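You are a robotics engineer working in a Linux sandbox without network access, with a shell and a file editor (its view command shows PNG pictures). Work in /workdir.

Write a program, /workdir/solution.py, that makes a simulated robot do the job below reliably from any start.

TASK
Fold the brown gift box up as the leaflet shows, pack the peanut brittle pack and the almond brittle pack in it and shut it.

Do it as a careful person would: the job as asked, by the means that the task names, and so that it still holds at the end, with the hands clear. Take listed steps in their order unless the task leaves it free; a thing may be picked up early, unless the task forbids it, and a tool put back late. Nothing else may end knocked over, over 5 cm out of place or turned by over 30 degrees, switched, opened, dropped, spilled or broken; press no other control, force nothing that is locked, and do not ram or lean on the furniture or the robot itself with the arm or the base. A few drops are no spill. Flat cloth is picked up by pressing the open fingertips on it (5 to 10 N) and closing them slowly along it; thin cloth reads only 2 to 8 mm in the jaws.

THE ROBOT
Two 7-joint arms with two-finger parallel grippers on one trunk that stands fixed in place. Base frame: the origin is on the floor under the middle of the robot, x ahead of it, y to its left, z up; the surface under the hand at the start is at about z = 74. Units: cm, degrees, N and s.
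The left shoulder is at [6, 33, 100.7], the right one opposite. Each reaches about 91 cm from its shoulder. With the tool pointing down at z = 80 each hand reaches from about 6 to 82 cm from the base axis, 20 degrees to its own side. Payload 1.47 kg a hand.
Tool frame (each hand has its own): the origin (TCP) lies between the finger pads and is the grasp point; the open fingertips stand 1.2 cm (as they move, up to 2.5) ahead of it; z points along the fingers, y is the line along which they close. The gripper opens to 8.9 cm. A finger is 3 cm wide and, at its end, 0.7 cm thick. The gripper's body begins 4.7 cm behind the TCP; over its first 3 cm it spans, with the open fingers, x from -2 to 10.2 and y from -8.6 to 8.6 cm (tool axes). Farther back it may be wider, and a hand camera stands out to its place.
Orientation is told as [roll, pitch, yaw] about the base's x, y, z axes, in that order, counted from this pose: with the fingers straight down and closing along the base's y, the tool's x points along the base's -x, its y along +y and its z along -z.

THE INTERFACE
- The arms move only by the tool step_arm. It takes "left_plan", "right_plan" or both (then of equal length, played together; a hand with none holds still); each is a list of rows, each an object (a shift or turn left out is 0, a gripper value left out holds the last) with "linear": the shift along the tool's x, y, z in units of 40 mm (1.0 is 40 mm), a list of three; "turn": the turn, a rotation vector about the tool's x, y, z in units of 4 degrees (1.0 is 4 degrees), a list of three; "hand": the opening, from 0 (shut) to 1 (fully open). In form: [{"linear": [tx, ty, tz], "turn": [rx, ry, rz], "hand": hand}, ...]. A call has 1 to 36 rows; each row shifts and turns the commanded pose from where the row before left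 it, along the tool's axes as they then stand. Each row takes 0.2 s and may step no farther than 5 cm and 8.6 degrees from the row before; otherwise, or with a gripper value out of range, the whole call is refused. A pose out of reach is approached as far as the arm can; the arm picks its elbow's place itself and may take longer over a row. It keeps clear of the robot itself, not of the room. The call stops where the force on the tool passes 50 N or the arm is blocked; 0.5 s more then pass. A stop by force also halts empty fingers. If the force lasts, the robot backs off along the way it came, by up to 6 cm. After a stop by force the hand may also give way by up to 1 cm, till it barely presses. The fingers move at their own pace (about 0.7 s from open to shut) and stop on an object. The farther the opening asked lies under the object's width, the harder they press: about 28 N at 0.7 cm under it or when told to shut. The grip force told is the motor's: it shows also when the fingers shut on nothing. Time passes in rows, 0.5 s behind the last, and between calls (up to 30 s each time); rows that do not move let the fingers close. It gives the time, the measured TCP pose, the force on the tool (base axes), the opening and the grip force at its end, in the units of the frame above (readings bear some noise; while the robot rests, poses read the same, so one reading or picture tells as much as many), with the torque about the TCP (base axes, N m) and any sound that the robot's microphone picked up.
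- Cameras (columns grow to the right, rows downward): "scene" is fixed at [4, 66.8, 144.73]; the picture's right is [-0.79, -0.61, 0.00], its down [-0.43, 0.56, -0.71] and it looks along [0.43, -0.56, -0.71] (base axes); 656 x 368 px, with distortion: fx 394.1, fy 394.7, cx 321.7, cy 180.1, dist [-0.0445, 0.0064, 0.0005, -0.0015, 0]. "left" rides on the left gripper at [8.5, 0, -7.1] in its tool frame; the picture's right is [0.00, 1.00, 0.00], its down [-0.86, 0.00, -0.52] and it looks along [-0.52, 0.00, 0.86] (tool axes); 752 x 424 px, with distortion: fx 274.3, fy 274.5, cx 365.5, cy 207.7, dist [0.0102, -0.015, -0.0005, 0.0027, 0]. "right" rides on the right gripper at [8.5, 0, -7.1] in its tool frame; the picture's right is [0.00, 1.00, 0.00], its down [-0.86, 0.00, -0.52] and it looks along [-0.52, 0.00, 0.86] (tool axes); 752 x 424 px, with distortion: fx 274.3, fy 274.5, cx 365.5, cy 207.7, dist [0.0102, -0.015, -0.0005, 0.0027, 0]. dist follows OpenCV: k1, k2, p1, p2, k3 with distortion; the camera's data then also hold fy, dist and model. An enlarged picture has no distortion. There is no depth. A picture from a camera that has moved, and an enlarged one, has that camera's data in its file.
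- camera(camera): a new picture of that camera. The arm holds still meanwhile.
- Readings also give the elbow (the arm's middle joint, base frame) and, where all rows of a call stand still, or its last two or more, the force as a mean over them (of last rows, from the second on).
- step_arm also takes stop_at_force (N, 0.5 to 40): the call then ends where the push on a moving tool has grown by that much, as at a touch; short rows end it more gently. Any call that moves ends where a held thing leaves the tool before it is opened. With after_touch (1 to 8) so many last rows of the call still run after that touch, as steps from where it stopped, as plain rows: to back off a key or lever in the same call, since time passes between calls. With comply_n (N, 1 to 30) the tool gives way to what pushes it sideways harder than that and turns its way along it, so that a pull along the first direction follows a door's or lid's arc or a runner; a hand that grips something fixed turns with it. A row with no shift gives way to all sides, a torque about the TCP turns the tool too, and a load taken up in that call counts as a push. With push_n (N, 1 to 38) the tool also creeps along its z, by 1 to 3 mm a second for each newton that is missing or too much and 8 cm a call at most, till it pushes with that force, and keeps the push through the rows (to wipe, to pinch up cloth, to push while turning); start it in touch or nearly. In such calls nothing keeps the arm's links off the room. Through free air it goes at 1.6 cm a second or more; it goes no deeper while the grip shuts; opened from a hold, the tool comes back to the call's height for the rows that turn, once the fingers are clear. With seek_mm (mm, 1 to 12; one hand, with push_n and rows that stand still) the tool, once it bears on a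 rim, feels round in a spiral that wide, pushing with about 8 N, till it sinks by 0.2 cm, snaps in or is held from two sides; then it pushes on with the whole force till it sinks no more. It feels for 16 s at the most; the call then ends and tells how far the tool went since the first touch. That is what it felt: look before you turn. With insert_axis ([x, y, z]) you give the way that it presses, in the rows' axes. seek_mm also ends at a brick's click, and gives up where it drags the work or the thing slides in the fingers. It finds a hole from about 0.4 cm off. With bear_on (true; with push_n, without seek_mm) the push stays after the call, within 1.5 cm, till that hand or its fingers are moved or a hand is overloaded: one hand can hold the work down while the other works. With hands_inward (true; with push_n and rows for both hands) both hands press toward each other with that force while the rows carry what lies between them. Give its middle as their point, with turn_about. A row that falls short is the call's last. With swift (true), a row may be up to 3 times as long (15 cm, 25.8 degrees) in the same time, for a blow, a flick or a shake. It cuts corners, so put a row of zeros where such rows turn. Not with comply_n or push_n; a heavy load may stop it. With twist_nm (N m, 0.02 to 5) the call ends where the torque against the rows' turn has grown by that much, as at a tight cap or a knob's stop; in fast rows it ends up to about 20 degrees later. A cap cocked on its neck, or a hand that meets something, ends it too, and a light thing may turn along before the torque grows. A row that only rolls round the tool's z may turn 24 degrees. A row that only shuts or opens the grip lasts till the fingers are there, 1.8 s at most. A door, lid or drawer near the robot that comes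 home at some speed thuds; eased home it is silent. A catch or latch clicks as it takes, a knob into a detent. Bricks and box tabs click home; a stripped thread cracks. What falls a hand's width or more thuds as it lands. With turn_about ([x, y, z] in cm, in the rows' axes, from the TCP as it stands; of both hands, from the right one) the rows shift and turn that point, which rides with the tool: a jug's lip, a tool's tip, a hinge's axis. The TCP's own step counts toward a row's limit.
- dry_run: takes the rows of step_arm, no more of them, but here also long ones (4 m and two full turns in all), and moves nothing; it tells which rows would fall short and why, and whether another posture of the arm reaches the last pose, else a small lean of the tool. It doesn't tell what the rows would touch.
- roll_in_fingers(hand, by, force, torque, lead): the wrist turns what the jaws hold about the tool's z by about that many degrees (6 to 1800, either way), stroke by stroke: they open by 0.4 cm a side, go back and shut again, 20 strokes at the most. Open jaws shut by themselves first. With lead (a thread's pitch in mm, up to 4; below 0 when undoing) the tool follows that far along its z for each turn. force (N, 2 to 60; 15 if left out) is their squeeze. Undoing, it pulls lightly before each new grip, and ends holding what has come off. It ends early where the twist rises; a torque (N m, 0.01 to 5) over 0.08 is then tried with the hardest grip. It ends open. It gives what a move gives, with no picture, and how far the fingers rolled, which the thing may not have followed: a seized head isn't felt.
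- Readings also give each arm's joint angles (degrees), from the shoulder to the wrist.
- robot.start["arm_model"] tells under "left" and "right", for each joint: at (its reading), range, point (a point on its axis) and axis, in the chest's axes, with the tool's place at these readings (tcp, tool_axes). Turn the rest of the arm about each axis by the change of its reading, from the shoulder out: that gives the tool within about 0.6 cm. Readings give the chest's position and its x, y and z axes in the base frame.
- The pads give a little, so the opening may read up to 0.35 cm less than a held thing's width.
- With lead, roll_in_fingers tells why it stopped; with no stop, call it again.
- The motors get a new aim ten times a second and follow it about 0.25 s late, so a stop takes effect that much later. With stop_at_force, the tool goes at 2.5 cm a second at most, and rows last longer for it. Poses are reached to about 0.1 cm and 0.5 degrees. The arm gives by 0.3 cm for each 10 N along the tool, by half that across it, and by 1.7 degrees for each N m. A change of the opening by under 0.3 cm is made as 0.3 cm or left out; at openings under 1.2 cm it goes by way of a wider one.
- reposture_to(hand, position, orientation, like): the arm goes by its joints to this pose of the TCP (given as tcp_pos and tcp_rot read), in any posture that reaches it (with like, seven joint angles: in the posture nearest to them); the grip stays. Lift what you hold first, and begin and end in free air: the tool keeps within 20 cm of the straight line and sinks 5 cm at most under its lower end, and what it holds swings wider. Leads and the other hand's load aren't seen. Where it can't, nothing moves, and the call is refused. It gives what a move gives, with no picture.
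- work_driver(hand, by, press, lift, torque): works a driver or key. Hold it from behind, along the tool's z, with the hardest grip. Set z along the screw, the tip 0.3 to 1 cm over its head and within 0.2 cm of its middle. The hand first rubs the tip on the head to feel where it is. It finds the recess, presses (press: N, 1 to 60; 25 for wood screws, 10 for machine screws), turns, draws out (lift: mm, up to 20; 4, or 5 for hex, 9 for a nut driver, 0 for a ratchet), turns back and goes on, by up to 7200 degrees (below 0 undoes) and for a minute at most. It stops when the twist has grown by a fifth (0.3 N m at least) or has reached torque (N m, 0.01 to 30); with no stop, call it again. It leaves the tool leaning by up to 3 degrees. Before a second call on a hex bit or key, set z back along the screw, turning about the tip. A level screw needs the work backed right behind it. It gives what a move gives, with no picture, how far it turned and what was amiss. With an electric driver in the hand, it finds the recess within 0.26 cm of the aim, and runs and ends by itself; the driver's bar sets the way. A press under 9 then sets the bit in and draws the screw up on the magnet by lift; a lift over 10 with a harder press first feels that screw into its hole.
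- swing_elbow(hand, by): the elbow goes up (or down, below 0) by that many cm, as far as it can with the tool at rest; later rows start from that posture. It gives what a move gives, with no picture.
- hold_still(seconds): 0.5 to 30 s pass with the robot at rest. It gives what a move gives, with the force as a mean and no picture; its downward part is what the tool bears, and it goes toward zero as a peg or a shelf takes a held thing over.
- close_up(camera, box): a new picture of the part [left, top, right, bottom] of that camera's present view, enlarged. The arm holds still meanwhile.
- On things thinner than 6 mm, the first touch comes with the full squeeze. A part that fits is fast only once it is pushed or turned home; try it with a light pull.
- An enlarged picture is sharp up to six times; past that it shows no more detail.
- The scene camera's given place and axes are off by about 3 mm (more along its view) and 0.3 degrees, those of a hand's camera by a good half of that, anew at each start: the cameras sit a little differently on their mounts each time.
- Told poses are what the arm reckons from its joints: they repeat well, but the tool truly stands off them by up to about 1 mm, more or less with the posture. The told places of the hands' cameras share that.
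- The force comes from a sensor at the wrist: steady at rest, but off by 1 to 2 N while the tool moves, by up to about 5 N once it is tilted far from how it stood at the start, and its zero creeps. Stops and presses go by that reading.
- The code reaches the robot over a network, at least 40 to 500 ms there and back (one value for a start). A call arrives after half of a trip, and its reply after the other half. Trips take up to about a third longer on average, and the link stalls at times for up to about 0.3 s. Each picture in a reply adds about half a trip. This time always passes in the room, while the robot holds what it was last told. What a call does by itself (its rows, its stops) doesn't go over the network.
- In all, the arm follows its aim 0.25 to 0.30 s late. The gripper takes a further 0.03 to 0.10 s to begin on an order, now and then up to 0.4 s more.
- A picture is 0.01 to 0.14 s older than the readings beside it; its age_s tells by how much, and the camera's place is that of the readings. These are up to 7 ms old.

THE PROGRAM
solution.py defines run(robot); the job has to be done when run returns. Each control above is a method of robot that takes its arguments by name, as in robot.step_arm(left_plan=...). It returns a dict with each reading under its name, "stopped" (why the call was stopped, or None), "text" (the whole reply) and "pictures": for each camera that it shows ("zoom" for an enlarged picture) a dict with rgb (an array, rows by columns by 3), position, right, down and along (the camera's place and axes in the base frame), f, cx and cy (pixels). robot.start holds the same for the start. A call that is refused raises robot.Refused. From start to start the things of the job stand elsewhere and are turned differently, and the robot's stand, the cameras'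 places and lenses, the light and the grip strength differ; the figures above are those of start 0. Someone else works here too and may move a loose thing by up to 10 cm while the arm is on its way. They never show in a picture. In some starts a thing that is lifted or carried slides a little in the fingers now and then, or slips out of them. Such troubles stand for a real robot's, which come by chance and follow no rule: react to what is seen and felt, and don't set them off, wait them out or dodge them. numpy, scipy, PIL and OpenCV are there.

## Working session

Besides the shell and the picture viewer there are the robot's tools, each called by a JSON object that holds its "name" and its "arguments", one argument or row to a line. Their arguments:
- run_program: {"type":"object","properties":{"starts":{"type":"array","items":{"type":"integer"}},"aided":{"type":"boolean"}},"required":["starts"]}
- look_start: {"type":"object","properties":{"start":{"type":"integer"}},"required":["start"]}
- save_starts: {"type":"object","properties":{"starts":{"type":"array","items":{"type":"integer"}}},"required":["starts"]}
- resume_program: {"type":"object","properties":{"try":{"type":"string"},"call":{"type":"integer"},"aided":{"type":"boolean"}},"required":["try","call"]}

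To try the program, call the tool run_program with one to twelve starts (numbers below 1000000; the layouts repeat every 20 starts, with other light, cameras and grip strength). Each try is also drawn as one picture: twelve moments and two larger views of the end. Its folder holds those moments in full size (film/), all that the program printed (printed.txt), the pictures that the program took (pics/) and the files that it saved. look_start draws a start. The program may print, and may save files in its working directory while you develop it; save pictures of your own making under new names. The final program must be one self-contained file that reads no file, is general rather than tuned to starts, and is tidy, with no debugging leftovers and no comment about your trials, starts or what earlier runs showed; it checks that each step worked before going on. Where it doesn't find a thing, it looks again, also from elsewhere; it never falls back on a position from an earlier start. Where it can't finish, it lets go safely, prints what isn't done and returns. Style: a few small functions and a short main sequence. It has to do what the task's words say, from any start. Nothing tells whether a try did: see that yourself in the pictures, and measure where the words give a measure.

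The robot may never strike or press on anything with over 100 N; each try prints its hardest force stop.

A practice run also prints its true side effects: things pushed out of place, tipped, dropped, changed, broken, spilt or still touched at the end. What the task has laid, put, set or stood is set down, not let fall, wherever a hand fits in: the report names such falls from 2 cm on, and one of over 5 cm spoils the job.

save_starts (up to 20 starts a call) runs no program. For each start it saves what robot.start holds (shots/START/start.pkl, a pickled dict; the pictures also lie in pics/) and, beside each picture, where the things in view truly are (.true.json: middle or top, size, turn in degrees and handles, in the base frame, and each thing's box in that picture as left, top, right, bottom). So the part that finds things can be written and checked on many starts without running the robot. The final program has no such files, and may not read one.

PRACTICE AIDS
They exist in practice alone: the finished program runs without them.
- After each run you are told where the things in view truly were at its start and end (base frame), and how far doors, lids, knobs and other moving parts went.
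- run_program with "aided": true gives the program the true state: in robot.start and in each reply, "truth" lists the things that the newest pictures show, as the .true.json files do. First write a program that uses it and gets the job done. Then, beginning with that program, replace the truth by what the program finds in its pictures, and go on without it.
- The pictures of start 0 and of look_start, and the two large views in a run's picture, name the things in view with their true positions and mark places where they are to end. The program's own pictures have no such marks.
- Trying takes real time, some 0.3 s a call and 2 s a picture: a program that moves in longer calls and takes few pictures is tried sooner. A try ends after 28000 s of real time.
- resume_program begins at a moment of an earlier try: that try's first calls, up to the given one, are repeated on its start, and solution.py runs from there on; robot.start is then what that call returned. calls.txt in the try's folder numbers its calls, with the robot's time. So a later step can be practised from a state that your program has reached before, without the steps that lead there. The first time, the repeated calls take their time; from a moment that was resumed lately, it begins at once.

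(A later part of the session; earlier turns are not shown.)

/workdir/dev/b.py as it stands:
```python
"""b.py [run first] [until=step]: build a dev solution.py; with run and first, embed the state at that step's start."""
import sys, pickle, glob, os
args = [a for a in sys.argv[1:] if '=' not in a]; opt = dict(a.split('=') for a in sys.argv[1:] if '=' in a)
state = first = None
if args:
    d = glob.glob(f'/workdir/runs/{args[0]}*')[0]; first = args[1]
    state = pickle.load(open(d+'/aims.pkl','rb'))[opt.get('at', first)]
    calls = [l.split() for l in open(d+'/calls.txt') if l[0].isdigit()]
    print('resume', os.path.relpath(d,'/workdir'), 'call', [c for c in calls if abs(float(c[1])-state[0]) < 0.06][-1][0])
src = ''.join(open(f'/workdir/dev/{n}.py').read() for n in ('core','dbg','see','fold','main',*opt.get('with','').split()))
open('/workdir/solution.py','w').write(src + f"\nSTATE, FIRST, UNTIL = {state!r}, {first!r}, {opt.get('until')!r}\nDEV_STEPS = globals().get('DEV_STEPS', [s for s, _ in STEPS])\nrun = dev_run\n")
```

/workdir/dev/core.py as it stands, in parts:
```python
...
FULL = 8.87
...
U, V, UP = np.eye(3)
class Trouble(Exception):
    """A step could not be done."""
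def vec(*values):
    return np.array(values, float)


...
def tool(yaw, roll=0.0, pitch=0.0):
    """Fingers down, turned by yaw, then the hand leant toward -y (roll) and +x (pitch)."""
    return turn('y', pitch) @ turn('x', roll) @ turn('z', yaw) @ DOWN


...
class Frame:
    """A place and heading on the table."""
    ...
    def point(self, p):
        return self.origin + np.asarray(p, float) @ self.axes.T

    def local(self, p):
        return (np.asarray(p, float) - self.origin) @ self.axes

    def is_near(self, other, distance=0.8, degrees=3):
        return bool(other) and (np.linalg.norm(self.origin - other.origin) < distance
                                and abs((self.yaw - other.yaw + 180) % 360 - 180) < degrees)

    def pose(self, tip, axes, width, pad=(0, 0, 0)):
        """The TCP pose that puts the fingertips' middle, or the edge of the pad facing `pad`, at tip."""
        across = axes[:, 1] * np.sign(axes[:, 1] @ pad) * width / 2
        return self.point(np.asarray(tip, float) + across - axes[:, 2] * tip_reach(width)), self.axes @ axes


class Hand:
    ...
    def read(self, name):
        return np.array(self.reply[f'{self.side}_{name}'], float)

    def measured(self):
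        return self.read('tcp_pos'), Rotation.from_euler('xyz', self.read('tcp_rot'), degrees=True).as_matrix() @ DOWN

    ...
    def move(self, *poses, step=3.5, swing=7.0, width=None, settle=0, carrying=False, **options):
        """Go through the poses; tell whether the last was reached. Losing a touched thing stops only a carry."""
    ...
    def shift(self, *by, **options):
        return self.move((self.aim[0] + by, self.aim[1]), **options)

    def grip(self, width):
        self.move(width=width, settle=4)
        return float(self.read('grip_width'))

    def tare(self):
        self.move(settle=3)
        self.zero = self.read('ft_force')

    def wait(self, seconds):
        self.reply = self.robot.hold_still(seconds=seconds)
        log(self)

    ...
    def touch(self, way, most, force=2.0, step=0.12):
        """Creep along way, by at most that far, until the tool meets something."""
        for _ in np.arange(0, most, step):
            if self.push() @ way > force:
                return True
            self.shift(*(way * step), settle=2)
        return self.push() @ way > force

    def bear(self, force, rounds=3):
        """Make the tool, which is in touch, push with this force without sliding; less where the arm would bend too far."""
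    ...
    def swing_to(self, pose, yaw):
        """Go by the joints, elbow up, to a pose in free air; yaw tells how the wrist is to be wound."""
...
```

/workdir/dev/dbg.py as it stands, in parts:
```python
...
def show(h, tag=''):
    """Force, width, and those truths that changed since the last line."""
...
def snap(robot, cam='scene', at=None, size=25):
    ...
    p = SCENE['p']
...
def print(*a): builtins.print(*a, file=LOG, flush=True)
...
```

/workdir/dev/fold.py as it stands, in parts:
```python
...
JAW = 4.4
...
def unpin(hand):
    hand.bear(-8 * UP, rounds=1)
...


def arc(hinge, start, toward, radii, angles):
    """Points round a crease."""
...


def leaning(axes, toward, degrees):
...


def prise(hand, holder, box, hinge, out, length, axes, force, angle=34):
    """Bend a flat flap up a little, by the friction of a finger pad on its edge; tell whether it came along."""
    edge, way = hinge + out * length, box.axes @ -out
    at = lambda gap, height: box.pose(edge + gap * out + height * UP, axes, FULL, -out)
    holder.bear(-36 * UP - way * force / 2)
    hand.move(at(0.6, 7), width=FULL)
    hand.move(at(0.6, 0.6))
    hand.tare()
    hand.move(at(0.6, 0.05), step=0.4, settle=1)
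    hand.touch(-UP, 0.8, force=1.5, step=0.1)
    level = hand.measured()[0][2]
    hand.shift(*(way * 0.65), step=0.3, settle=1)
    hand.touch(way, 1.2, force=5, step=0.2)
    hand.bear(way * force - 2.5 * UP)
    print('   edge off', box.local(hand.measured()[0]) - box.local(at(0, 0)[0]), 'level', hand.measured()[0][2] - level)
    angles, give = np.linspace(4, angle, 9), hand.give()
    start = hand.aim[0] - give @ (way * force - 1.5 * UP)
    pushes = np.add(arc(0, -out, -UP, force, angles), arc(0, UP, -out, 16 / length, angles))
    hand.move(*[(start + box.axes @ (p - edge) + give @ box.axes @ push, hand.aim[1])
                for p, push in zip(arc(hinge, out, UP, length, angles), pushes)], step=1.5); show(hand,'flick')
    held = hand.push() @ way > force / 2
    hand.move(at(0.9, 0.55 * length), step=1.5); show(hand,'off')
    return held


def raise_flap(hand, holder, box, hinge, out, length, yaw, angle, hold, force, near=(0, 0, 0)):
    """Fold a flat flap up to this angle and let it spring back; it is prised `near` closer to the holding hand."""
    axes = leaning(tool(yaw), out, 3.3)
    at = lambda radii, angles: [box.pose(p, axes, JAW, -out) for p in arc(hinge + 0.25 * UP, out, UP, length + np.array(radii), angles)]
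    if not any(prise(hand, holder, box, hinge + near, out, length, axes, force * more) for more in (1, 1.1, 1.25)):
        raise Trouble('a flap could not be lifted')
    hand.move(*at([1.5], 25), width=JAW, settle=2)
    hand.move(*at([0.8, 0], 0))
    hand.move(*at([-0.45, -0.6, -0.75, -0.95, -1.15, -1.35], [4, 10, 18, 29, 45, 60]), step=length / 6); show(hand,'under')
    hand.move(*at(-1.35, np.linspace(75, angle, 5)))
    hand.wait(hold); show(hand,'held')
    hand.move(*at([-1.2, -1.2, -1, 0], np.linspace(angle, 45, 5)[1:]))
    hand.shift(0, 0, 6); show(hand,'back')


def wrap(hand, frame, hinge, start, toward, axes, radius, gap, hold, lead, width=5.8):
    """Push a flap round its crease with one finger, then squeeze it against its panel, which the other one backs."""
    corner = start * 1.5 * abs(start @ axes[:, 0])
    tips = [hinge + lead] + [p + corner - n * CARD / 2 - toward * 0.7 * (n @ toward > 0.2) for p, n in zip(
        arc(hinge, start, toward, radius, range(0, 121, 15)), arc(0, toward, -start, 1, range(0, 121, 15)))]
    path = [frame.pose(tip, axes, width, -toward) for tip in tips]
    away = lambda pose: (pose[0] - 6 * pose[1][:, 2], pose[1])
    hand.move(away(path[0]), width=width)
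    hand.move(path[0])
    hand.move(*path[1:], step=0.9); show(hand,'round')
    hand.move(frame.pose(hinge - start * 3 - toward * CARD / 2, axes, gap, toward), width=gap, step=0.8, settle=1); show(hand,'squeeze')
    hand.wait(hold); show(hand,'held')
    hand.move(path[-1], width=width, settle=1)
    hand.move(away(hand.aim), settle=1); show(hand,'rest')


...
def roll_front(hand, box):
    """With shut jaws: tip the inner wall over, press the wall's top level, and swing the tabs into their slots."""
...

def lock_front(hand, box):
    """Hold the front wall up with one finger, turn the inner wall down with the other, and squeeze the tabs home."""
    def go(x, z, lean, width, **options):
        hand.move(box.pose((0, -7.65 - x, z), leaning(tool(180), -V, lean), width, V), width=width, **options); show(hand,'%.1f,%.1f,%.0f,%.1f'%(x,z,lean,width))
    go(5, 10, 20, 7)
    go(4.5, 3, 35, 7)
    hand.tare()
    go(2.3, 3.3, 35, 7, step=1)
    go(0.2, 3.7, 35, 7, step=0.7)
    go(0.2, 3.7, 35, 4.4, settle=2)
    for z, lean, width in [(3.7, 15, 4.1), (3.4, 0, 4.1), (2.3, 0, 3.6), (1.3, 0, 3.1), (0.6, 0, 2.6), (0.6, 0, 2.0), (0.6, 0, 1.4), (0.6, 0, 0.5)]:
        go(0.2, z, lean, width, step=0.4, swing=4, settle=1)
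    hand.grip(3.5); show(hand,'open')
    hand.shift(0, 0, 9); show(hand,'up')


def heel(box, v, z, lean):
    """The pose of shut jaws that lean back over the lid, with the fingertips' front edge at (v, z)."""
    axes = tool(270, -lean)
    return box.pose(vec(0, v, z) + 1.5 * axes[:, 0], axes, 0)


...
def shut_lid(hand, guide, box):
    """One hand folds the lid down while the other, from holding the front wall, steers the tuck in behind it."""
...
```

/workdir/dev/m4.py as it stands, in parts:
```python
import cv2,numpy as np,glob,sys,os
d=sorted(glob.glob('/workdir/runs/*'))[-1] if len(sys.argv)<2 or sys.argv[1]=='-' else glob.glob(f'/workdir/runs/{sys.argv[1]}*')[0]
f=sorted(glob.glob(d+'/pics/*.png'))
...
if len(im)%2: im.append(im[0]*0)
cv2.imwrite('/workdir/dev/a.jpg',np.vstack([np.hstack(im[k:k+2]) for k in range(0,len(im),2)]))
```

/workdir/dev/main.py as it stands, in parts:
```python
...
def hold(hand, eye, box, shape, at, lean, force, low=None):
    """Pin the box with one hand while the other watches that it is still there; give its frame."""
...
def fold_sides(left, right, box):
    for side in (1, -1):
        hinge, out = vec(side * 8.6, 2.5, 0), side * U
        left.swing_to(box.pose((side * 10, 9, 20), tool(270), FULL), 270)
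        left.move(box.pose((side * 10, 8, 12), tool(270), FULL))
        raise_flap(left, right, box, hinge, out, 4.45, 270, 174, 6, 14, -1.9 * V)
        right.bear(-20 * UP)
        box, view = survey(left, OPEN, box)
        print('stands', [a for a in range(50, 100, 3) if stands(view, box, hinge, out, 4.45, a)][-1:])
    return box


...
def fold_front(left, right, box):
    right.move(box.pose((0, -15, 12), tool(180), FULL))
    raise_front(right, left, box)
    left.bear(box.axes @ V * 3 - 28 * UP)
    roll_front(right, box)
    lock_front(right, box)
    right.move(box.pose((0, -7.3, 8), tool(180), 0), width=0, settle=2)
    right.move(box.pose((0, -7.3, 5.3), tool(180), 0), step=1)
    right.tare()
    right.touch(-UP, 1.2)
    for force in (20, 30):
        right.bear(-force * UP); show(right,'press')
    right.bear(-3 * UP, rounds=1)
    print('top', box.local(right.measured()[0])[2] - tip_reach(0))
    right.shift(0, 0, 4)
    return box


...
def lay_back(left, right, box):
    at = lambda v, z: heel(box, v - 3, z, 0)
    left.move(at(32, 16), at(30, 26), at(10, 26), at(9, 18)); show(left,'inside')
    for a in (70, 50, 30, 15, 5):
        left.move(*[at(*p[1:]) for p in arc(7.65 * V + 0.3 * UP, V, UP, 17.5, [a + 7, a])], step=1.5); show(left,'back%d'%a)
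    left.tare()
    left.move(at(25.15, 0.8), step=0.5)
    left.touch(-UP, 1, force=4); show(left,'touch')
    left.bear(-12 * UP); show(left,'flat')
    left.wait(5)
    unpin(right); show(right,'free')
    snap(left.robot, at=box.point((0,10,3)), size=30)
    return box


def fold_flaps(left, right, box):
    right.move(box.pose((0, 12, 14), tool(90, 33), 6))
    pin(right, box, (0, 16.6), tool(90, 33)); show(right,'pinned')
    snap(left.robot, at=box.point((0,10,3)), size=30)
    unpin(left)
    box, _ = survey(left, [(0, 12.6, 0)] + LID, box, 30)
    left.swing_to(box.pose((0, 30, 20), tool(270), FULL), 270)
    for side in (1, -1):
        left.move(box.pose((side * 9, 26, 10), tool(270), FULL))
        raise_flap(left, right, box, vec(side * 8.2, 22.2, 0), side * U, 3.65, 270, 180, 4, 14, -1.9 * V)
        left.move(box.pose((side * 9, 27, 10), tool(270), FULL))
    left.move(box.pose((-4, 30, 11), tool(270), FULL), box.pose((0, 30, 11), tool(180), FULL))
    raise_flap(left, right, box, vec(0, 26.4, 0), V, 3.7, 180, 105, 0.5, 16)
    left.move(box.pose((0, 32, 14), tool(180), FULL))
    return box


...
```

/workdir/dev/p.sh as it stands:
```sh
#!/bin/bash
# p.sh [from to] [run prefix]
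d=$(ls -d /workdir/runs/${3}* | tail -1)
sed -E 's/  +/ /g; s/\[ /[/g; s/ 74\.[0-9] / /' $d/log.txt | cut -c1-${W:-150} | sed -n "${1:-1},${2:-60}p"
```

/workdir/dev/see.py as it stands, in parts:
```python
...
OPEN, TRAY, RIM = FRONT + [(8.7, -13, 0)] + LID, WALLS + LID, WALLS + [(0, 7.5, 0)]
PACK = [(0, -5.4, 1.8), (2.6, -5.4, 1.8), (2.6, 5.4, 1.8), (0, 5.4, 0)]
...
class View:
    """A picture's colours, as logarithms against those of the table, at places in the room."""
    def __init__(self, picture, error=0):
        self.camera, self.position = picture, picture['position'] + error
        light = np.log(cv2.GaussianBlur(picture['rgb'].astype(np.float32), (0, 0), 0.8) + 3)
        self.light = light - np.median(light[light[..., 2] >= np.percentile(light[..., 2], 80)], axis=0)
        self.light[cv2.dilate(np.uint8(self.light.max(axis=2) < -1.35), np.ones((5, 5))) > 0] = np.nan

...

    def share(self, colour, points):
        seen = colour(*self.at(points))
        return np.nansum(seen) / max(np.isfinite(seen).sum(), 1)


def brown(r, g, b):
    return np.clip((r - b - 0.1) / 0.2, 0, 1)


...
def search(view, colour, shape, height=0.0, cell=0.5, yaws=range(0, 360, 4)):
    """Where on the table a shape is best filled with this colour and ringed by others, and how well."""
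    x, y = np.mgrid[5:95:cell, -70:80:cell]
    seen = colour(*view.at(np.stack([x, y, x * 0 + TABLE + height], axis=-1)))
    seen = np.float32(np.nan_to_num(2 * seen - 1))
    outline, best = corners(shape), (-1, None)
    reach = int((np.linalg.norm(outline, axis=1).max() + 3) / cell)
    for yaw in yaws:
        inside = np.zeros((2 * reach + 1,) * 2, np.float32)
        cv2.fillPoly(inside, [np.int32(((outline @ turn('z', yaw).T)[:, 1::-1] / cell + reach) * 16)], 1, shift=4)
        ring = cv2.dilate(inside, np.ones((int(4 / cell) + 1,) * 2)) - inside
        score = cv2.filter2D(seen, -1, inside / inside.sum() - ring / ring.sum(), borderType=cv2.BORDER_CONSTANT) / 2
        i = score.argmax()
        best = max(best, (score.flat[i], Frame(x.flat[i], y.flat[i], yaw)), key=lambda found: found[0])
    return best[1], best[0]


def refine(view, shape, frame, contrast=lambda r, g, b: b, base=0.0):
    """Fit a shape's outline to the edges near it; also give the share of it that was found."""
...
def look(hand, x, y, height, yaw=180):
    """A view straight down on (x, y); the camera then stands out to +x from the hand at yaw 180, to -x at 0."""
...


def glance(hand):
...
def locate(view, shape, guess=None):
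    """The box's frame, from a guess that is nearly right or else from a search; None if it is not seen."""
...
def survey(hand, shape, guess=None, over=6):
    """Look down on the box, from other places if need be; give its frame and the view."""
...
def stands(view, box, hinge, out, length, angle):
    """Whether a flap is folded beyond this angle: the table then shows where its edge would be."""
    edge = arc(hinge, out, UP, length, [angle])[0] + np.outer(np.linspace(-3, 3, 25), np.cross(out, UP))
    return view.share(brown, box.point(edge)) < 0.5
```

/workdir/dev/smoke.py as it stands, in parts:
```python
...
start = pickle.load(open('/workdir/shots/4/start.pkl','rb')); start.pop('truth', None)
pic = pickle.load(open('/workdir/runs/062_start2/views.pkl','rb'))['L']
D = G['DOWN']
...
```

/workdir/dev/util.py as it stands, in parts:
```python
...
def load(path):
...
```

```bash
cd /workdir; python3 - <<'E'
s=open('dev/fold.py').read()
a=s.index('def prise'); b=s.index('def wrap')
s=s[:a]+'''def prise(hand, holder, box, hinge, out, length, axes, force, angle=34):
    """Bend a flat flap up a little, by the friction of a finger pad on its edge; tell how far off its place it lay."""
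    edge, way = hinge + out * length, box.axes @ -out
    at = lambda gap, height: box.pose(edge + gap * out + height * UP, axes, FULL, -out)
    angles = np.linspace(4, angle, 9)
    for force in force * vec(1, 1.1, 1.25):
        holder.bear(-36 * UP - way * force / 2)
        hand.move(at(0.6, 7), width=FULL)
        hand.move(at(0.6, 0.6))
        hand.tare()
        hand.move(at(0.6, 0.05), step=0.4, settle=1)
        hand.touch(-UP, 0.8, force=1.5, step=0.1)
        hand.shift(*(way * 0.65), step=0.3, settle=1)
        hand.touch(way, 1.2, force=5, step=0.2)
        hand.bear(way * force - 2.5 * UP)
        off, give = (at(0, 0)[0] - hand.measured()[0]) @ way, hand.give()
        print('   edge off', round(off, 2), 'z', (hand.measured()[0] - at(0, 0)[0])[2].round(2))
        start = hand.aim[0] - give @ (way * force - 1.5 * UP)
        pushes = np.add(arc(0, -out, -UP, force, angles), arc(0, UP, -out, 16 / length, angles))
        hand.move(*[(start + box.axes @ (p - edge) + give @ box.axes @ push, hand.aim[1])
                    for p, push in zip(arc(hinge, out, UP, length, angles), pushes)], step=1.5); show(hand,'flick')
        held = hand.push() @ way > force / 2
        hand.move(at(0.9, 0.55 * length), step=1.5); show(hand,'off')
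        if held and abs(off) < 0.8:
            return off
    raise Trouble('a flap could not be lifted')


def raise_flap(hand, holder, box, hinge, out, length, yaw, angle, hold, force, near=(0, 0, 0)):
    """Fold a flat flap over to this angle and let it spring back; it is prised `near` closer to the holding hand."""
    axes = leaning(tool(yaw), out, 3.3)
    centre = hinge + 0.25 * UP + out * prise(hand, holder, box, hinge + near, out, length, axes, force)
    at = lambda radii, angles: [box.pose(p, axes, JAW, -out) for p in arc(centre, out, UP, length + np.array(radii), angles)]
    hand.move(*at([1.5], 25), width=JAW, settle=2)
    hand.move(*at([0.8, 0], 0))
    hand.move(*at([-0.45, -0.6, -0.75, -0.95, -1.15, -1.35], [4, 10, 18, 29, 45, 60]), step=length / 6); show(hand,'under')
    hand.move(*at(-1.35, np.linspace(75, angle, 5)), settle=1)
    goal = hand.aim[0]
    for _ in range(2):
        print('   lag', (goal - hand.measured()[0]) @ box.axes); show(hand,'over')
        hand.shift(*(goal - hand.measured()[0]), step=0.4, settle=1)
    hand.wait(hold); show(hand,'held')
    hand.move(*at([-1.2, -1.2, -1, 0], np.linspace(angle, 45, 5)[1:]))
    hand.shift(0, 0, 6); show(hand,'back')


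'''+s[b:]
s=s.replace("width=width, **options); show(hand,'%.1f,%.1f,%.0f,%.1f'%(x,z,lean,width))","width=width, **options); show(hand,'lock') if z < 3.5 and lean == 0 else 0")
open('dev/fold.py','w').write(s)
s=open('dev/main.py').read()
s=s.replace("4.45, 270, 174, 6, 14","4.45, 270, 150, 25 if side > 0 else 6, 14").replace("range(50, 100, 3)","range(50, 100)")
open('dev/main.py','w').write(s)
E
python3 dev/b.py 065_start10 fold_sides until=fold_sides; python3 dev/smoke.py
```

```text
resume runs/065_start10 call 84
smoke: calls 196 time 224.4
```

{"name": "resume_program", "arguments": {
  "try": "runs/065_start10",
  "call": 84,
  "aided": true
}}

```text
start 10: the program ran to its end; ended at 296 s after 65 calls; force stops 0; side effects: gift box is still touched; picture: runs/067_start10/film.png
truly, at the start (base frame, cm): brown gift box middle [46.4, 16.8, 74.1], turned -144.0 degrees; peanut brittle pack middle [46.9, -26.1, 75.7], turned -92.0 degrees; brown gift box inside top [46.5, 16.7, 74.3], turned -144.0 degrees; almond brittle pack middle [46.6, -35.5, 75.7], turned -92.0 degrees; brown gift box front wall middle [40.6, 24.8, 74.1], turned to -0.0 degrees (shut 90.0, open 0.0); brown gift box wall top middle [39.1, 26.9, 74.1], turned to -0.0 degrees (shut 90.0, open 0.0); brittle board middle [46.7, -30.8, 74.4], turned -92.0 degrees; brown gift box inner wall middle [37.6, 29.0, 74.1], turned to 0.0 degrees (shut 90.0, open 0.0); brown gift box right front ear middle [31.6, 18.6, 74.1], turned to -0.0 degrees (shut 90.0, open 0.0); brown gift box right side middle [37.6, 10.4, 74.1], turned to 0.0 degrees (shut 90.0, open 0.0); brown gift box right lid wing middle [49.9, -4.9, 74.1], turned to 0.0 degrees (shut 90.0, open 0.0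); brown gift box left front ear middle [49.3, 31.4, 74.1], turned to -0.0 degrees (shut 90.0, open 0.0); brown gift box left side middle [55.3, 23.2, 74.1], turned to 0.0 degrees (shut 90.0, open 0.0); brown gift box back wall middle [52.2, 8.8, 74.1], turned to -0.0 degrees (shut 90.0, open 0.0); brown gift box right back ear middle [43.4, 2.4, 74.1], turned to 0.0 degrees (shut 90.0, open 0.0); brown gift box left back ear middle [61.0, 15.2, 74.1], turned to 0.0 degrees (shut 90.0, open 0.0)
truly, at the end (base frame, cm): brown gift box middle [48.3, 17.8, 74.1], turned 2.0 degrees; peanut brittle pack middle [46.9, -26.1, 75.7], turned -92.0 degrees; brown gift box inside top [48.2, 18.0, 74.3], turned 2.0 degrees; almond brittle pack middle [46.6, -35.5, 75.7], turned -92.0 degrees; brown gift box front wall middle [48.5, 7.9, 74.1], turned to 0.0 degrees (shut 90.0, open 0.0); brown gift box wall top middle [48.6, 5.3, 74.2], turned to 0.1 degrees (shut 90.0, open 0.0); brown gift box left side middle [39.4, 17.6, 76.4], turned to 85.9 degrees (shut 90.0, open 0.0); brown gift box right side middle [57.0, 18.1, 76.4], turned to 87.1 degrees (shut 90.0, open 0.0); brown gift box left front ear middle [39.2, 7.4, 76.4], turned to -10.5 degrees (shut 90.0, open 0.0); brown gift box inner wall middle [48.7, 2.8, 74.2], turned to 0.0 degrees (shut 90.0, open 0.0); brown gift box right front ear middle [57.9, 8.0, 76.4], turned to -12.6 degrees (shut 90.0, open 0.0); brown gift box back wall middle [48.0, 27.7, 74.2], turned to 0.0 degrees (shut 90.0, open 0.0); brown gift box left back ear middle [38.7, 27.4, 76.4], turned to -10.5 degrees (shut 90.0, open 0.0); brown gift box right back ear middle [57.3, 27.9, 76.4], turned to -12.6 degrees (shut 90.0, open 0.0);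 brown gift box lid middle [47.7, 37.1, 74.2], turned to -0.0 degrees (shut 90.0, open 0.0); brown gift box left lid wing middle [37.8, 37.1, 74.2], turned to 0.0 degrees (shut 90.0, open 0.0)
truly, parts that move: brown gift box front wall turns from 90 (shut) to 0 (open) degrees: -0 at the start, -0 to -0 on the way, 0 at the end; brown gift box wall top turns from 90 (shut) to 0 (open) degrees: -0 at the start, -0 to 0.1 on the way, 0.1 at the end; brown gift box inner wall turns from 90 (shut) to 0 (open) degrees: 0 at the start, 0 to 0 on the way, 0 at the end; brown gift box right front ear turns from 90 (shut) to 0 (open) degrees: -0 at the start, -27.6 to 0.1 on the way, -12.6 at the end; brown gift box right side turns from 90 (shut) to 0 (open) degrees: 0 at the start, 0 to 145.9 on the way, 87.1 at the end; brown gift box right lid wing turns from 90 (shut) to 0 (open) degrees: 0 at the start, 0 to 0 on the way, 0 at the end; brown gift box left front ear turns from 90 (shut) to 0 (open) degrees: -0 at the start, -25.8 to 0.1 on the way, -10.5 at the end; brown gift box left side turns from 90 (shut) to 0 (open) degrees: 0 at the start, 0 to 145.3 on the way, 85.9 at the end
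```

```bash
cd /workdir; dev/p.sh 1 100
```

```text
== fold_sides 161.9 [48.2 17.72 1.18]
 edge off -0.11 z -0.17
flick l 14 1 4 w8.9 | A=46.6,-35.5,75.7,-92 P=46.9,-26.1,75.7,-92 RS=33 box=48.2,17.8,2
off l 0 0 0 w8.9 | RS=12
under l 6 0 2 w4.6 | RS=62
 lag [-0.41 -0. -0.49]
over l 2 1 7 w4.5 | RS=135
 lag [-0.22 -0.01 -0.33]
over l 3 1 10 w4.6 | RBE=-8 RFE=-8 RS=139
held l 3 1 11 w4.6 | RBE=-28 RFE=-28 RS=146
back l 0 0 0 w4.4 | RBE=-13 RFE=-13 RS=87
 refit [0.01 -0. ] 0.2 0.72
stands [84]
 edge off 0.1 z -0.13
flick l -13 -1 2 w8.9 | LS=30
off l 0 0 0 w8.8 | LS=9
under l -6 -1 2 w4.6 | LS=65
 lag [0.19 0.01 -0.41]
over l -5 1 9 w4.6 | LBE=-7 LFE=-7 LS=139
 lag [0.01 0.03 -0.21]
over l -7 1 13 w4.6 | LBE=-17 LFE=-17 LS=143
held l -7 1 16 w4.7 | LBE=-26 LFE=-26 LS=145 box=48.3,17.8,2
back l 0 0 0 w4.4 | LBE=-10 LFE=-10 LS=86
 refit [-0.01 -0.01] -0.1 0.71
stands [99]
== fold_ears 296.0 [48.19 17.72 1.26]
```

```bash
cd /workdir; cat > dev/vv.py <<'E'
"""vv.py run i,j,..: montage of the program's own views, with hidden pixels in blue."""
import pickle, sys, glob
exec(open('/workdir/dev/core.py').read()); exec(open('/workdir/dev/see.py').read())
Vs=pickle.load(open(glob.glob(f'/workdir/runs/{sys.argv[1]}*')[0]+'/views.pkl','rb')); ims=[]
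for i in map(int,sys.argv[2].split(',')):
    w=View(Vs[i]['pic']); im=np.uint8(np.clip(np.exp(w.light)*225,0,255).astype(float).clip(0,255))[:,:,::-1].copy(); im[np.isnan(w.light[...,0])]=(120,40,0)
    cv2.putText(im,f"{i} {Vs[i]['side']} t={Vs[i]['t']}",(5,20),0,.6,(0,0,255),2); ims.append(im)
if len(ims)%2: ims.append(ims[0]*0)
cv2.imwrite('/workdir/dev/a.jpg',np.vstack([np.hstack(ims[k:k+2]) for k in range(0,len(ims),2)])); print(len(Vs))
E
python3 dev/vv.py 067 0,1 2>/dev/null
```

```text
2
```

View /workdir/dev/a.jpg

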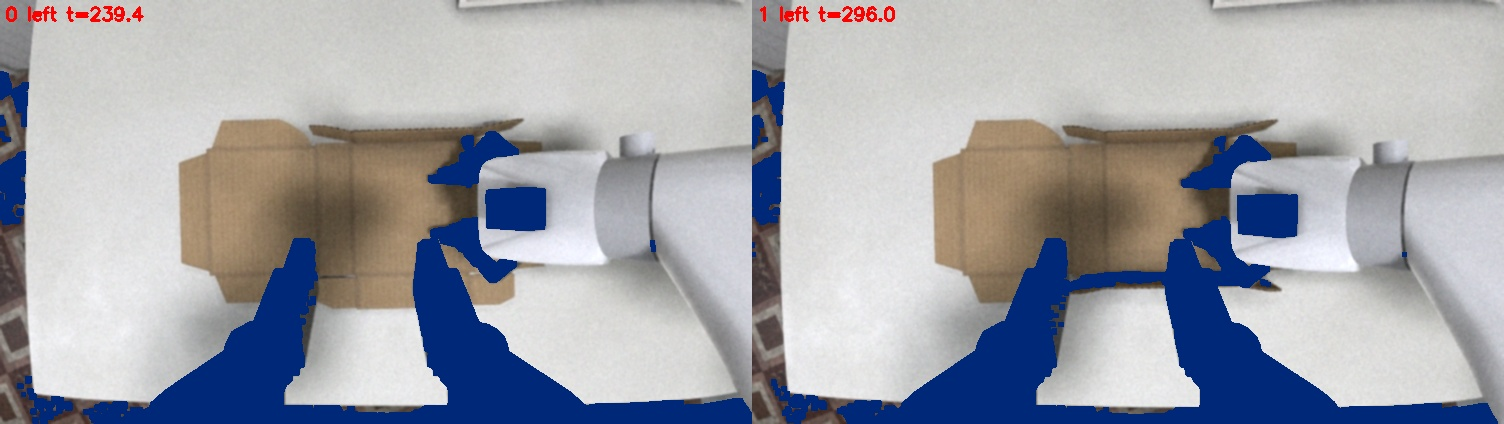

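```bash
cd /workdir; python3 - <<'E'
s=open('dev/see.py').read()
s=s.replace("self.light[cv2.dilate(np.uint8(self.light.max(axis=2) < -1.35), np.ones((5, 5))) > 0] = np.nan","self.light[self.light.max(axis=2) < -1.65] = np.nan")
a=s.index('    def share('); b=s.index('def brown')
s=s[:a]+'''    def is_bare(self, points):
        """Whether the table shows through most of these points."""
        return np.mean(brown(*self.at(points)) < 0.5) > 0.5


'''+s[b:]
s=s.replace("    return view.share(brown, box.point(edge)) < 0.5\n","    return view.is_bare(box.point(edge))\n")
s=s.replace("        i = score.argmax()\n","        i = np.where((x > 27) & (y < 55), score, -1).argmax()\n")
s+='''

def find_pack(hand, colour, x, y):
    """Look for a pack, first over (x, y), then elsewhere and at last from right above it."""
    for spot in [(x, y), (x - 6, y - 9), (44, 2), (46, -25), (56, -20)]:
        for _ in range(2):
            view = look(hand, *spot, 36)
            pack, score = search(view, colour, PACK, 2, yaws=range(-30, 150, 4))
            pack, found = refine(view, PACK, pack, (lambda r, g, b: g - r) if colour is red else (lambda r, g, b: r - g), 0.6)
            print('  pack', colour.__name__, pack.origin[:2], round(pack.yaw, 1), round(score, 2), round(found, 2))
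            if score < 0.25 or found < 0.35:
                break
            if np.linalg.norm(pack.origin[:2] - spot) < 10:
                return pack
            spot = pack.origin[:2]
    raise Trouble('a pack was not found')
'''
open('dev/see.py','w').write(s)
s=open('dev/main.py').read()
s=s.replace("150, 25 if side > 0 else 6, 14","150, 10, 14").replace("3.65, 270, 180, 4, 14","3.65, 270, 168, 4, 14").replace("180, 105, 0.5, 16","180, 103, 0.5, 16")
s=s[:s.index('STEPS = ')]
s+='''def pick(hand, pack, colour):
    """Take a pack across its width, if it is still where it was seen; tell whether it is held."""
    at = lambda z: pack.pose((0, 0, z), tool(90), 5.2)
    hand.swing_to(at(14), pack.yaw - 270)
    hand.move(at(9), width=7.4, settle=2)
    seen, score = search(glance(hand), colour, PACK, 1.8, yaws=[pack.yaw])
    print('  near', (seen.origin - pack.origin)[:2], round(score, 2))
    if score < 0.2 or not pack.is_near(seen, 1.6):
        return False
    if hand.move(at(1.1), step=1, stop_at_force=8) and hand.grip(4.8) > 4.9 and hand.read('grip_force') > 8:
        show(hand,'grasp %.1f' % hand.read('grip_force'))
        return True
    hand.grip(7.4)
    hand.move(at(9))
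    return False


def put_in(hand, eye, box, u):
    """Carry a held pack low to the box, lift it over the front wall and set it down on the floor."""
    at = lambda v, z: box.pose((u, v, z), tool(90), 5.2)
    height = 6.5 if np.linalg.norm(box.local(hand.aim[0])[:2]) < 16 else 4.1
    held = hand.shift(0, 0, height - 1.1, step=1, carrying=True) and hand.move(at(-15, height), step=2, swing=6, carrying=True); show(hand,'carried %.1f' % hand.read('grip_force'))
    box = locate(glance(eye), RIM, box) or box
    if held and hand.move(at(-15, 6.5), at(0.3, 6.5), at(0.3, 2.6), step=1.5, carrying=True):
        hand.tare()
        hand.touch(-UP, 2.3, step=0.15); show(hand,'down')
    hand.grip(6.1)
    hand.shift(0, 0, 10, step=1.5); show(hand,'off')


def pack(left, right, box):
    unpin(right)
    for colour, u in ((red, 3.45), (green, -3.45)):
        spot = (46, -22)
        for _ in range(6):
            box, _ = survey(left, RIM, box, 26)
            item = find_pack(right, colour, *spot)
            spot = item.origin[:2]
            print('  in box', box.local(item.origin)[:2], round(item.yaw - box.yaw, 1))
            if Frame(*box.point((u, 0.3, 0))[:2], box.yaw).is_near(item, 1, 8):
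                break
            if pick(right, item, colour):
                put_in(right, left, box, u)
                spot = box.point(-5 * V)[:2]
        else:
            raise Trouble('a pack could not be put in')
    return box


def shut(left, right, box):
    right.swing_to(box.pose((0, -14, 18), tool(90, 25), 6), -270)
    box = hold(right, left, box, RIM, (0, -8.5), 25, 20, 4.4)
    left.swing_to(box.pose((0, 32, 26), tool(270), 0), 270)
    left.move(heel(box, 27, 14, 35), width=0)
    shut_lid(left, right, box)
    left.shift(0, 0, 12, step=0.8); show(left,'off')
    unpin(right)
    look(right, 46, -28, 36)
    left.wait(5); show(left,'rest')
    x, y, _ = box.point((-8, -3, 0))
    view = look(left, x, y, 30)
    print('lid below', [z for z in np.arange(4, 9, 0.1).round(1) if view.is_bare(box.point([(8.2, v, z) for v in np.linspace(-6, -3, 12)]))][:1])
    return box


STEPS = [(lay_out, ''), (fold_sides, ''), (fold_ears, ''), (fold_front, ''), (slide_tray, ''), (fold_back, ''), (lay_back, ''), (fold_flaps, ''), (open_lid, ''), (pack, ''), (shut, '')]
'''
s=s.replace("    snap(left.robot, at=box.point((0,10,3)), size=30)\n","")
open('dev/main.py','w').write(s)
s=open('dev/fold.py').read()
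s=s.replace("        print('   lag', (goal - hand.measured()[0]) @ box.axes); show(hand,'over')\n","")
open('dev/fold.py','w').write(s)
E
python3 dev/v3.py 2>&1 | cut -c1-120 | head -12 | awk '{print}' | sed -n '4,6p'; python3 dev/b.py; python3 dev/smoke.py;  python3 dev/b.py 067 fold_ears
```

```text
3 [-0.14 -0.01 -0.2 ] 0.72 0.70 dz -0.56 [ 0.29  0.25 -0.13] 0.74 0.71 dz -0.37 mean [ 0.08  0.12 -0.17] 0.13s
5 [ 0.21 -0.02  0.32] 0.69 0.72 dz -0.65 [-0.28 -0.2   0.38] 0.81 0.87 dz -0.67 mean [-0.03 -0.11  0.35] 0.16s
6 [0.15 0.2  0.17] 0.87 0.98 dz -0.47 [-0.43 -0.13  0.18] 0.85 0.84 dz -0.47 mean [-0.14  0.03  0.18] 0.14s
FAILED pack Trouble('a pack could not be put in')
smoke: calls 884 time 1113.4
Traceback (most recent call last):
  File "solution.py", line 262, in dev_run
    mark(L, R, box, step.__name__); box = step(L, R, box)
                                          ~~~~^^^^^^^^^^^
  File "solution.py", line 862, in pack
    raise Trouble('a pack could not be put in')
Trouble: a pack could not be put in


resume runs/067_start10 call 148
```

{"name": "resume_program", "arguments": {
  "try": "runs/067_start10",
  "call": 148,
  "aided": true
}}

```text
start 10: the program ran to its end; ended at 558 s after 139 calls; force stops 0; side effects: gift box inner is still touched; gift box right front ear is still touched; gift box left front ear is still touched; picture: runs/068_start10/film.png
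truly, at the start (base frame, cm): brown gift box middle [46.4, 16.8, 74.1], turned -144.0 degrees; peanut brittle pack middle [46.9, -26.1, 75.7], turned -92.0 degrees; brown gift box inside top [46.5, 16.7, 74.3], turned -144.0 degrees; almond brittle pack middle [46.6, -35.5, 75.7], turned -92.0 degrees; brown gift box front wall middle [40.6, 24.8, 74.1], turned to -0.0 degrees (shut 90.0, open 0.0); brown gift box wall top middle [39.1, 26.9, 74.1], turned to -0.0 degrees (shut 90.0, open 0.0); brittle board middle [46.7, -30.8, 74.4], turned -92.0 degrees; brown gift box inner wall middle [37.6, 29.0, 74.1], turned to 0.0 degrees (shut 90.0, open 0.0); brown gift box right front ear middle [31.6, 18.6, 74.1], turned to -0.0 degrees (shut 90.0, open 0.0); brown gift box right side middle [37.6, 10.4, 74.1], turned to 0.0 degrees (shut 90.0, open 0.0); brown gift box right lid wing middle [49.9, -4.9, 74.1], turned to 0.0 degrees (shut 90.0, open 0.0); brown gift box left front ear middle [49.3, 31.4, 74.1], turned to -0.0 degrees (shut 90.0, open 0.0); brown gift box left side middle [55.3, 23.2, 74.1], turned to 0.0 degrees (shut 90.0, open 0.0); brown gift box back wall middle [52.2, 8.8, 74.1], turned to -0.0 degrees (shut 90.0, open 0.0); brown gift box right back ear middle [43.4, 2.4, 74.1], turned to 0.0 degrees (shut 90.0, open 0.0); brown gift box left back ear middle [61.0, 15.2, 74.1], turned to 0.0 degrees (shut 90.0, open 0.0)
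truly, at the end (base frame, cm): brown gift box middle [46.2, 12.7, 74.2], turned 0.0 degrees; peanut brittle pack middle [46.9, -26.1, 75.7], turned -92.0 degrees; brown gift box inside top [46.2, 12.9, 74.3], turned 0.0 degrees; almond brittle pack middle [46.6, -35.5, 75.7], turned -92.0 degrees; brown gift box inner wall middle [46.2, 1.5, 77.8], turned to 39.2 degrees (shut 90.0, open 0.0); brown gift box front wall middle [46.2, 2.8, 74.6], turned to 12.4 degrees (shut 90.0, open 0.0); brown gift box wall top middle [46.2, 0.6, 75.5], turned to 64.9 degrees (shut 90.0, open 0.0); brown gift box right front ear middle [51.9, 5.3, 76.3], turned to 88.8 degrees (shut 90.0, open 0.0); brown gift box left front ear middle [40.5, 5.4, 76.3], turned to 89.5 degrees (shut 90.0, open 0.0); brown gift box right side middle [54.8, 12.7, 76.4], turned to 92.0 degrees (shut 90.0, open 0.0); brown gift box left side middle [37.6, 12.7, 76.4], turned to 91.6 degrees (shut 90.0, open 0.0); brown gift box right back ear middle [52.3, 20.2, 76.3], turned to 85.1 degrees (shut 90.0, open 0.0); brown gift box left back ear middle [40.2, 20.3, 76.3], turned to 84.1 degrees (shut 90.0, open 0.0); brown gift box back wall middle [46.3, 22.6, 74.2], turned to -0.2 degrees (shut 90.0, open 0.0); brown gift box lid middle [46.3, 32.0, 74.1], turned to 0.1 degrees (shut 90.0, open 0.0); brown gift box right lid wing middle [56.2, 32.3, 74.2], turned to 0.0 degrees (shut 90.0, open 0.0)
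truly, parts that move: brown gift box front wall turns from 90 (shut) to 0 (open) degrees: -0 at the start, -0 to 90.6 on the way, 12.4 at the end; brown gift box wall top turns from 90 (shut) to 0 (open) degrees: -0 at the start, -0 to 121.3 on the way, 64.9 at the end; brown gift box inner wall turns from 90 (shut) to 0 (open) degrees: 0 at the start, 0 to 80.1 on the way, 39.2 at the end; brown gift box right front ear turns from 90 (shut) to 0 (open) degrees: -0 at the start, -27.6 to 155.2 on the way, 88.8 at the end; brown gift box right side turns from 90 (shut) to 0 (open) degrees: 0 at the start, 0 to 145.9 on the way, 92 at the end; brown gift box right lid wing turns from 90 (shut) to 0 (open) degrees: 0 at the start, 0 to 0 on the way, 0 at the end; brown gift box left front ear turns from 90 (shut) to 0 (open) degrees: -0 at the start, -25.8 to 157.2 on the way, 89.5 at the end; brown gift box left side turns from 90 (shut) to 0 (open) degrees: 0 at the start, 0 to 145.3 on the way, 91.6 at the end
FAILED slide_tray Trouble('the box could not be held down')
```

```bash
cd /workdir; dev/p.sh 1 300 | grep -vE "^(round|squeeze|bend|polar|back[0-9]|table|near |edge )" | cut -c1-110
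```

```text
== fold_ears 296.0 [48.19 17.72 1.26]
held l 0 0 0 w2.2 | 
rest l 0 0 0 w5.8 | RBE=91 RS=83
held l -1 0 0 w2.2 | 
rest l 0 0 0 w5.8 | LBE=90 LS=82
pinned l -1 0 21 w6.1 | LBE=85 RBE=85
held r 1 -2 -1 w2.3 | 
rest r 0 0 0 w5.8 | RFE=89 RS=84
held r -1 0 0 w2.2 | 
rest r 0 0 0 w5.8 | LFE=91 LS=82
nudged r 0 -1 0 w4.4 | RS=88 box=48.2,17.8,1
nudged r 0 -1 0 w4.4 | LS=86
== fold_front 400.0 [48.19 17.72 1.26]
 edge off 0.08 z -0.05
flick r -1 -14 6 w8.9 | IW=25 WT=18 box=48.3,17.8,1
off r 0 0 0 w8.9 | IW=8 WT=4
raised r 0 -2 1 w4.5 | FW=90 IW=12 WT=9
front r 0 0 0 w4.4 | FW=47 IW=9 WT=5
tipped r 0 1 6 w0.0 | FW=87 IW=23 WT=59
level r 2 0 17 w0.0 | FW=84 IW=12 LS=87 WT=83
level r 0 0 29 w0.0 | FW=83 IW=9 LS=90 RS=90 WT=94
swung r 0 3 3 w0.0 | FW=90 IW=52 WT=98
off r -1 0 0 w0.0 | FW=52 IW=24 LS=86 RS=88 WT=55
lock r 0 -1 2 w4.1 | FW=86 IW=35 LS=88 WT=81 box=48.3,17.9,1
lock r -1 0 2 w3.6 | FW=89 IW=38 LS=89 RS=89 WT=92
lock r 0 0 4 w3.0 | FW=91 IW=46 LS=90 RS=90 WT=98
lock r -1 -2 6 w2.5 | IW=57
lock r 0 1 6 w2.4 | FW=89 IW=61 WT=97
lock r 2 5 4 w2.2 | IW=68 WT=92
lock r 4 9 2 w2.0 | FW=88 IW=80 WT=84
open r -1 1 2 w3.6 | IW=66 WT=86
up r -1 0 -1 w3.5 | FW=52 IW=40 LS=87 RS=88 WT=57
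press r 0 0 20 w0.0 | FW=50 IW=51 LS=90 RS=90 WT=70
press r 0 0 30 w0.0 | IW=52
top 4.782486757270881
== slide_tray 512.6 [48.19 17.72 1.26]
pinch r -1 -16 5 w2.0 | FW=0 IW=24 LS=86 RS=88 WT=121 box=48.4,18.4,2
slid r 2 5 11 w1.4 | IW=57 WT=78 box=46.2,13.9,0
 refit [0.3 0.36] 0.2 0.47
 search [46.42 13.85] -0.0 0.72 0.7
 refit [0.05 -0.02] 0.1 0.62
Traceback (most recent call last):
 File "solution.py", line 262, in dev_run
 mark(L, R, box, step.__name__); box = step(L, R, box)
 ~~~~^^^^^^^^^^^
 File "solution.py", line 768, in slide_tray
 return hold(right, left, goal, TRAY, (0, -8.5), 25, 20, 4.4)
 File "solution.py", line 684, in hold
 pin(hand, box, at, tool(90, lean), force, low); show(hand,'pinned')
 ~~~^^^^^^^^^^^^^^^^^^^^^^^^^^^^^^^^^^^^^^^^^^^
 File "solution.py", line 467, in pin
 raise Trouble('the box could not be held down')
<run_path>.Trouble: the box could not be held down
```

```bash
cd /workdir; python3 - <<'E'
s=open('dev/fold.py').read()
a=s.index('def lock_front'); b=s.index('def heel')
s=s[:a]+'''def pinch_front(hand, box):
    """Hold the front wall up with one finger, turn the inner wall down with the other, and squeeze them together."""
    def go(x, z, lean, width, **options):
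        hand.move(box.pose((0, -7.65 - x, z), leaning(tool(180), -V, lean), width, V), width=width, **options)
    go(5, 10, 20, 7)
    go(4.5, 3, 35, 7)
    hand.tare()
    go(2.3, 3.3, 35, 7, step=1)
    go(0.2, 3.7, 35, 7, step=0.7)
    go(0.2, 3.7, 35, 4.4, settle=2)
    for z, lean, width in [(3.7, 15, 4.1), (3.4, 0, 4.1), (2.3, 0, 3.6), (1.3, 0, 3.1), (0.6, 0, 2.6), (0.6, 0, 2.0), (0.6, 0, 1.4), (0.6, 0, 0.5)]:
        go(0.2, z, lean, width, step=0.4, swing=4, settle=1)
    show(hand,'pinch %.1f' % hand.read('grip_force'))
    hand.wait(3); show(hand,'wait')
    for z, lean in [(0.9, 6), (0.6, -6), (0.9, 8), (0.6, -6), (0.9, 8), (0.6, 0)]:
        if hand.read('grip_width') > 1.2:
            go(0.2, z, lean, 0.5, swing=2, settle=2); show(hand,'rock %d' % lean)
    hand.grip(3.5); show(hand,'open')
    hand.shift(0, 0, 9); show(hand,'up')


'''+s[b:]
open('dev/fold.py','w').write(s)
s=open('dev/main.py').read()
s=s.replace("""    roll_front(right, box)
    lock_front(right, box)
""","""    roll_front(right, box)
    return box


def lock_front(left, right, box):
    pinch_front(right, box)
""").replace("(fold_front, ''), ","(fold_front, ''), (lock_front, ''), ")
open('dev/main.py','w').write(s)
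E
python3 dev/b.py until=lock_front; python3 dev/smoke.py;  python3 dev/b.py 068 fold_front until=lock_front; python3 -c "
import pickle
for s in range(20):
    d=pickle.load(open(f'/workdir/shots/{s}/start.pkl','rb')); print([k for k in d if 'grip' in k or 'text' in k] if s==0 else '', end='')
"; grep -h -i "grip" runs/068_start10/calls.txt | head -2 | cut -c1-200
```

```text
smoke: calls 415 time 536.5
resume runs/068_start10 call 199
['text', 'left_grip_width', 'left_grip_force', 'right_grip_width', 'right_grip_force']
```

{"name": "resume_program", "arguments": {
  "try": "runs/068_start10",
  "call": 199,
  "aided": true
}}

```text
start 10: the program ran to its end; ended at 524 s after 66 calls; force stops 0; side effects: gift box is still touched; picture: runs/069_start10/film.png
truly, at the start (base frame, cm): brown gift box middle [46.4, 16.8, 74.1], turned -144.0 degrees; peanut brittle pack middle [46.9, -26.1, 75.7], turned -92.0 degrees; brown gift box inside top [46.5, 16.7, 74.3], turned -144.0 degrees; almond brittle pack middle [46.6, -35.5, 75.7], turned -92.0 degrees; brown gift box front wall middle [40.6, 24.8, 74.1], turned to -0.0 degrees (shut 90.0, open 0.0); brown gift box wall top middle [39.1, 26.9, 74.1], turned to -0.0 degrees (shut 90.0, open 0.0); brittle board middle [46.7, -30.8, 74.4], turned -92.0 degrees; brown gift box inner wall middle [37.6, 29.0, 74.1], turned to 0.0 degrees (shut 90.0, open 0.0); brown gift box right front ear middle [31.6, 18.6, 74.1], turned to -0.0 degrees (shut 90.0, open 0.0); brown gift box right side middle [37.6, 10.4, 74.1], turned to 0.0 degrees (shut 90.0, open 0.0); brown gift box right lid wing middle [49.9, -4.9, 74.1], turned to 0.0 degrees (shut 90.0, open 0.0); brown gift box left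 front ear middle [49.3, 31.4, 74.1], turned to -0.0 degrees (shut 90.0, open 0.0); brown gift box left side middle [55.3, 23.2, 74.1], turned to 0.0 degrees (shut 90.0, open 0.0); brown gift box back wall middle [52.2, 8.8, 74.1], turned to -0.0 degrees (shut 90.0, open 0.0); brown gift box right back ear middle [43.4, 2.4, 74.1], turned to 0.0 degrees (shut 90.0, open 0.0); brown gift box left back ear middle [61.0, 15.2, 74.1], turned to 0.0 degrees (shut 90.0, open 0.0)
truly, at the end (base frame, cm): brown gift box middle [48.2, 17.8, 74.1], turned 1.0 degrees; peanut brittle pack middle [46.9, -26.1, 75.7], turned -92.0 degrees; brown gift box inside top [48.2, 18.0, 74.3], turned 1.0 degrees; almond brittle pack middle [46.6, -35.5, 75.7], turned -92.0 degrees; brown gift box back wall middle [48.1, 27.7, 74.1], turned to 0.1 degrees (shut 90.0, open 0.0); brown gift box wall top middle [48.3, 10.4, 78.7], turned to 90.2 degrees (shut 90.0, open 0.0); brown gift box left back ear middle [42.0, 25.3, 76.4], turned to 84.3 degrees (shut 90.0, open 0.0); brown gift box right back ear middle [54.2, 25.4, 76.4], turned to 85.1 degrees (shut 90.0, open 0.0); brown gift box inner wall middle [48.3, 10.8, 76.4], turned to 88.9 degrees (shut 90.0, open 0.0); brown gift box front wall middle [48.4, 10.1, 76.4], turned to 89.3 degrees (shut 90.0, open 0.0); brown gift box left side middle [39.6, 17.7, 76.4], turned to 89.2 degrees (shut 90.0, open 0.0); brown gift box right side middle [56.9, 17.9, 76.4], turned to 89.7 degrees (shut 90.0, open 0.0); brown gift box right front ear middle [54.2, 10.5, 76.4], turned to 89.6 degrees (shut 90.0, open 0.0); brown gift box left front ear middle [42.5, 10.4, 76.4], turned to 89.6 degrees (shut 90.0, open 0.0); brown gift box lid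 middle [47.9, 37.1, 74.2], turned to -0.0 degrees (shut 90.0, open 0.0); brown gift box left lid wing middle [38.0, 37.2, 74.2], turned to 0.0 degrees (shut 90.0, open 0.0)
truly, parts that move: brown gift box front wall turns from 90 (shut) to 0 (open) degrees: -0 at the start, -0 to 90.5 on the way, 89.3 at the end; brown gift box wall top turns from 90 (shut) to 0 (open) degrees: -0 at the start, -0 to 98.2 on the way, 90.2 at the end; brown gift box inner wall turns from 90 (shut) to 0 (open) degrees: 0 at the start, 0 to 108.9 on the way, 88.9 at the end; brown gift box right front ear turns from 90 (shut) to 0 (open) degrees: -0 at the start, -12.6 to 155.2 on the way, 89.6 at the end; brown gift box right side turns from 90 (shut) to 0 (open) degrees: 0 at the start, 0 to 92 on the way, 89.7 at the end; brown gift box right lid wing turns from 90 (shut) to 0 (open) degrees: 0 at the start, 0 to 0 on the way, 0 at the end; brown gift box left front ear turns from 90 (shut) to 0 (open) degrees: -0 at the start, -10.5 to 157.2 on the way, 89.6 at the end; brown gift box left side turns from 90 (shut) to 0 (open) degrees: 0 at the start, 0 to 92 on the way, 89.2 at the end
```

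```bash
cd /workdir; dev/p.sh 1 300 | sed -n '/== lock_front/,$p' | cut -c1-110
```

```text
== lock_front 468.5 [48.19 17.72 1.26]
pinch 19.6 r 3 8 2 w1.8 | FW=89 IW=89 LS=90 RS=90 WT=79 box=48.2,17.8,1
wait r 1 4 3 w1.0 | FW=90 IW=109 WT=71
open r 0 0 0 w3.6 | IW=102 LS=89 WT=77
up r -1 -1 0 w3.6 | IW=101 WT=78
 !! 514.8 right None ['heard: click, click']
press r 0 0 20 w0.0 | FW=89 IW=94 WT=85
press r 1 1 30 w0.0 | FW=90 IW=89 WT=90
top 4.792486757270872
== slide_tray 523.5 [48.19 17.72 1.26]
```

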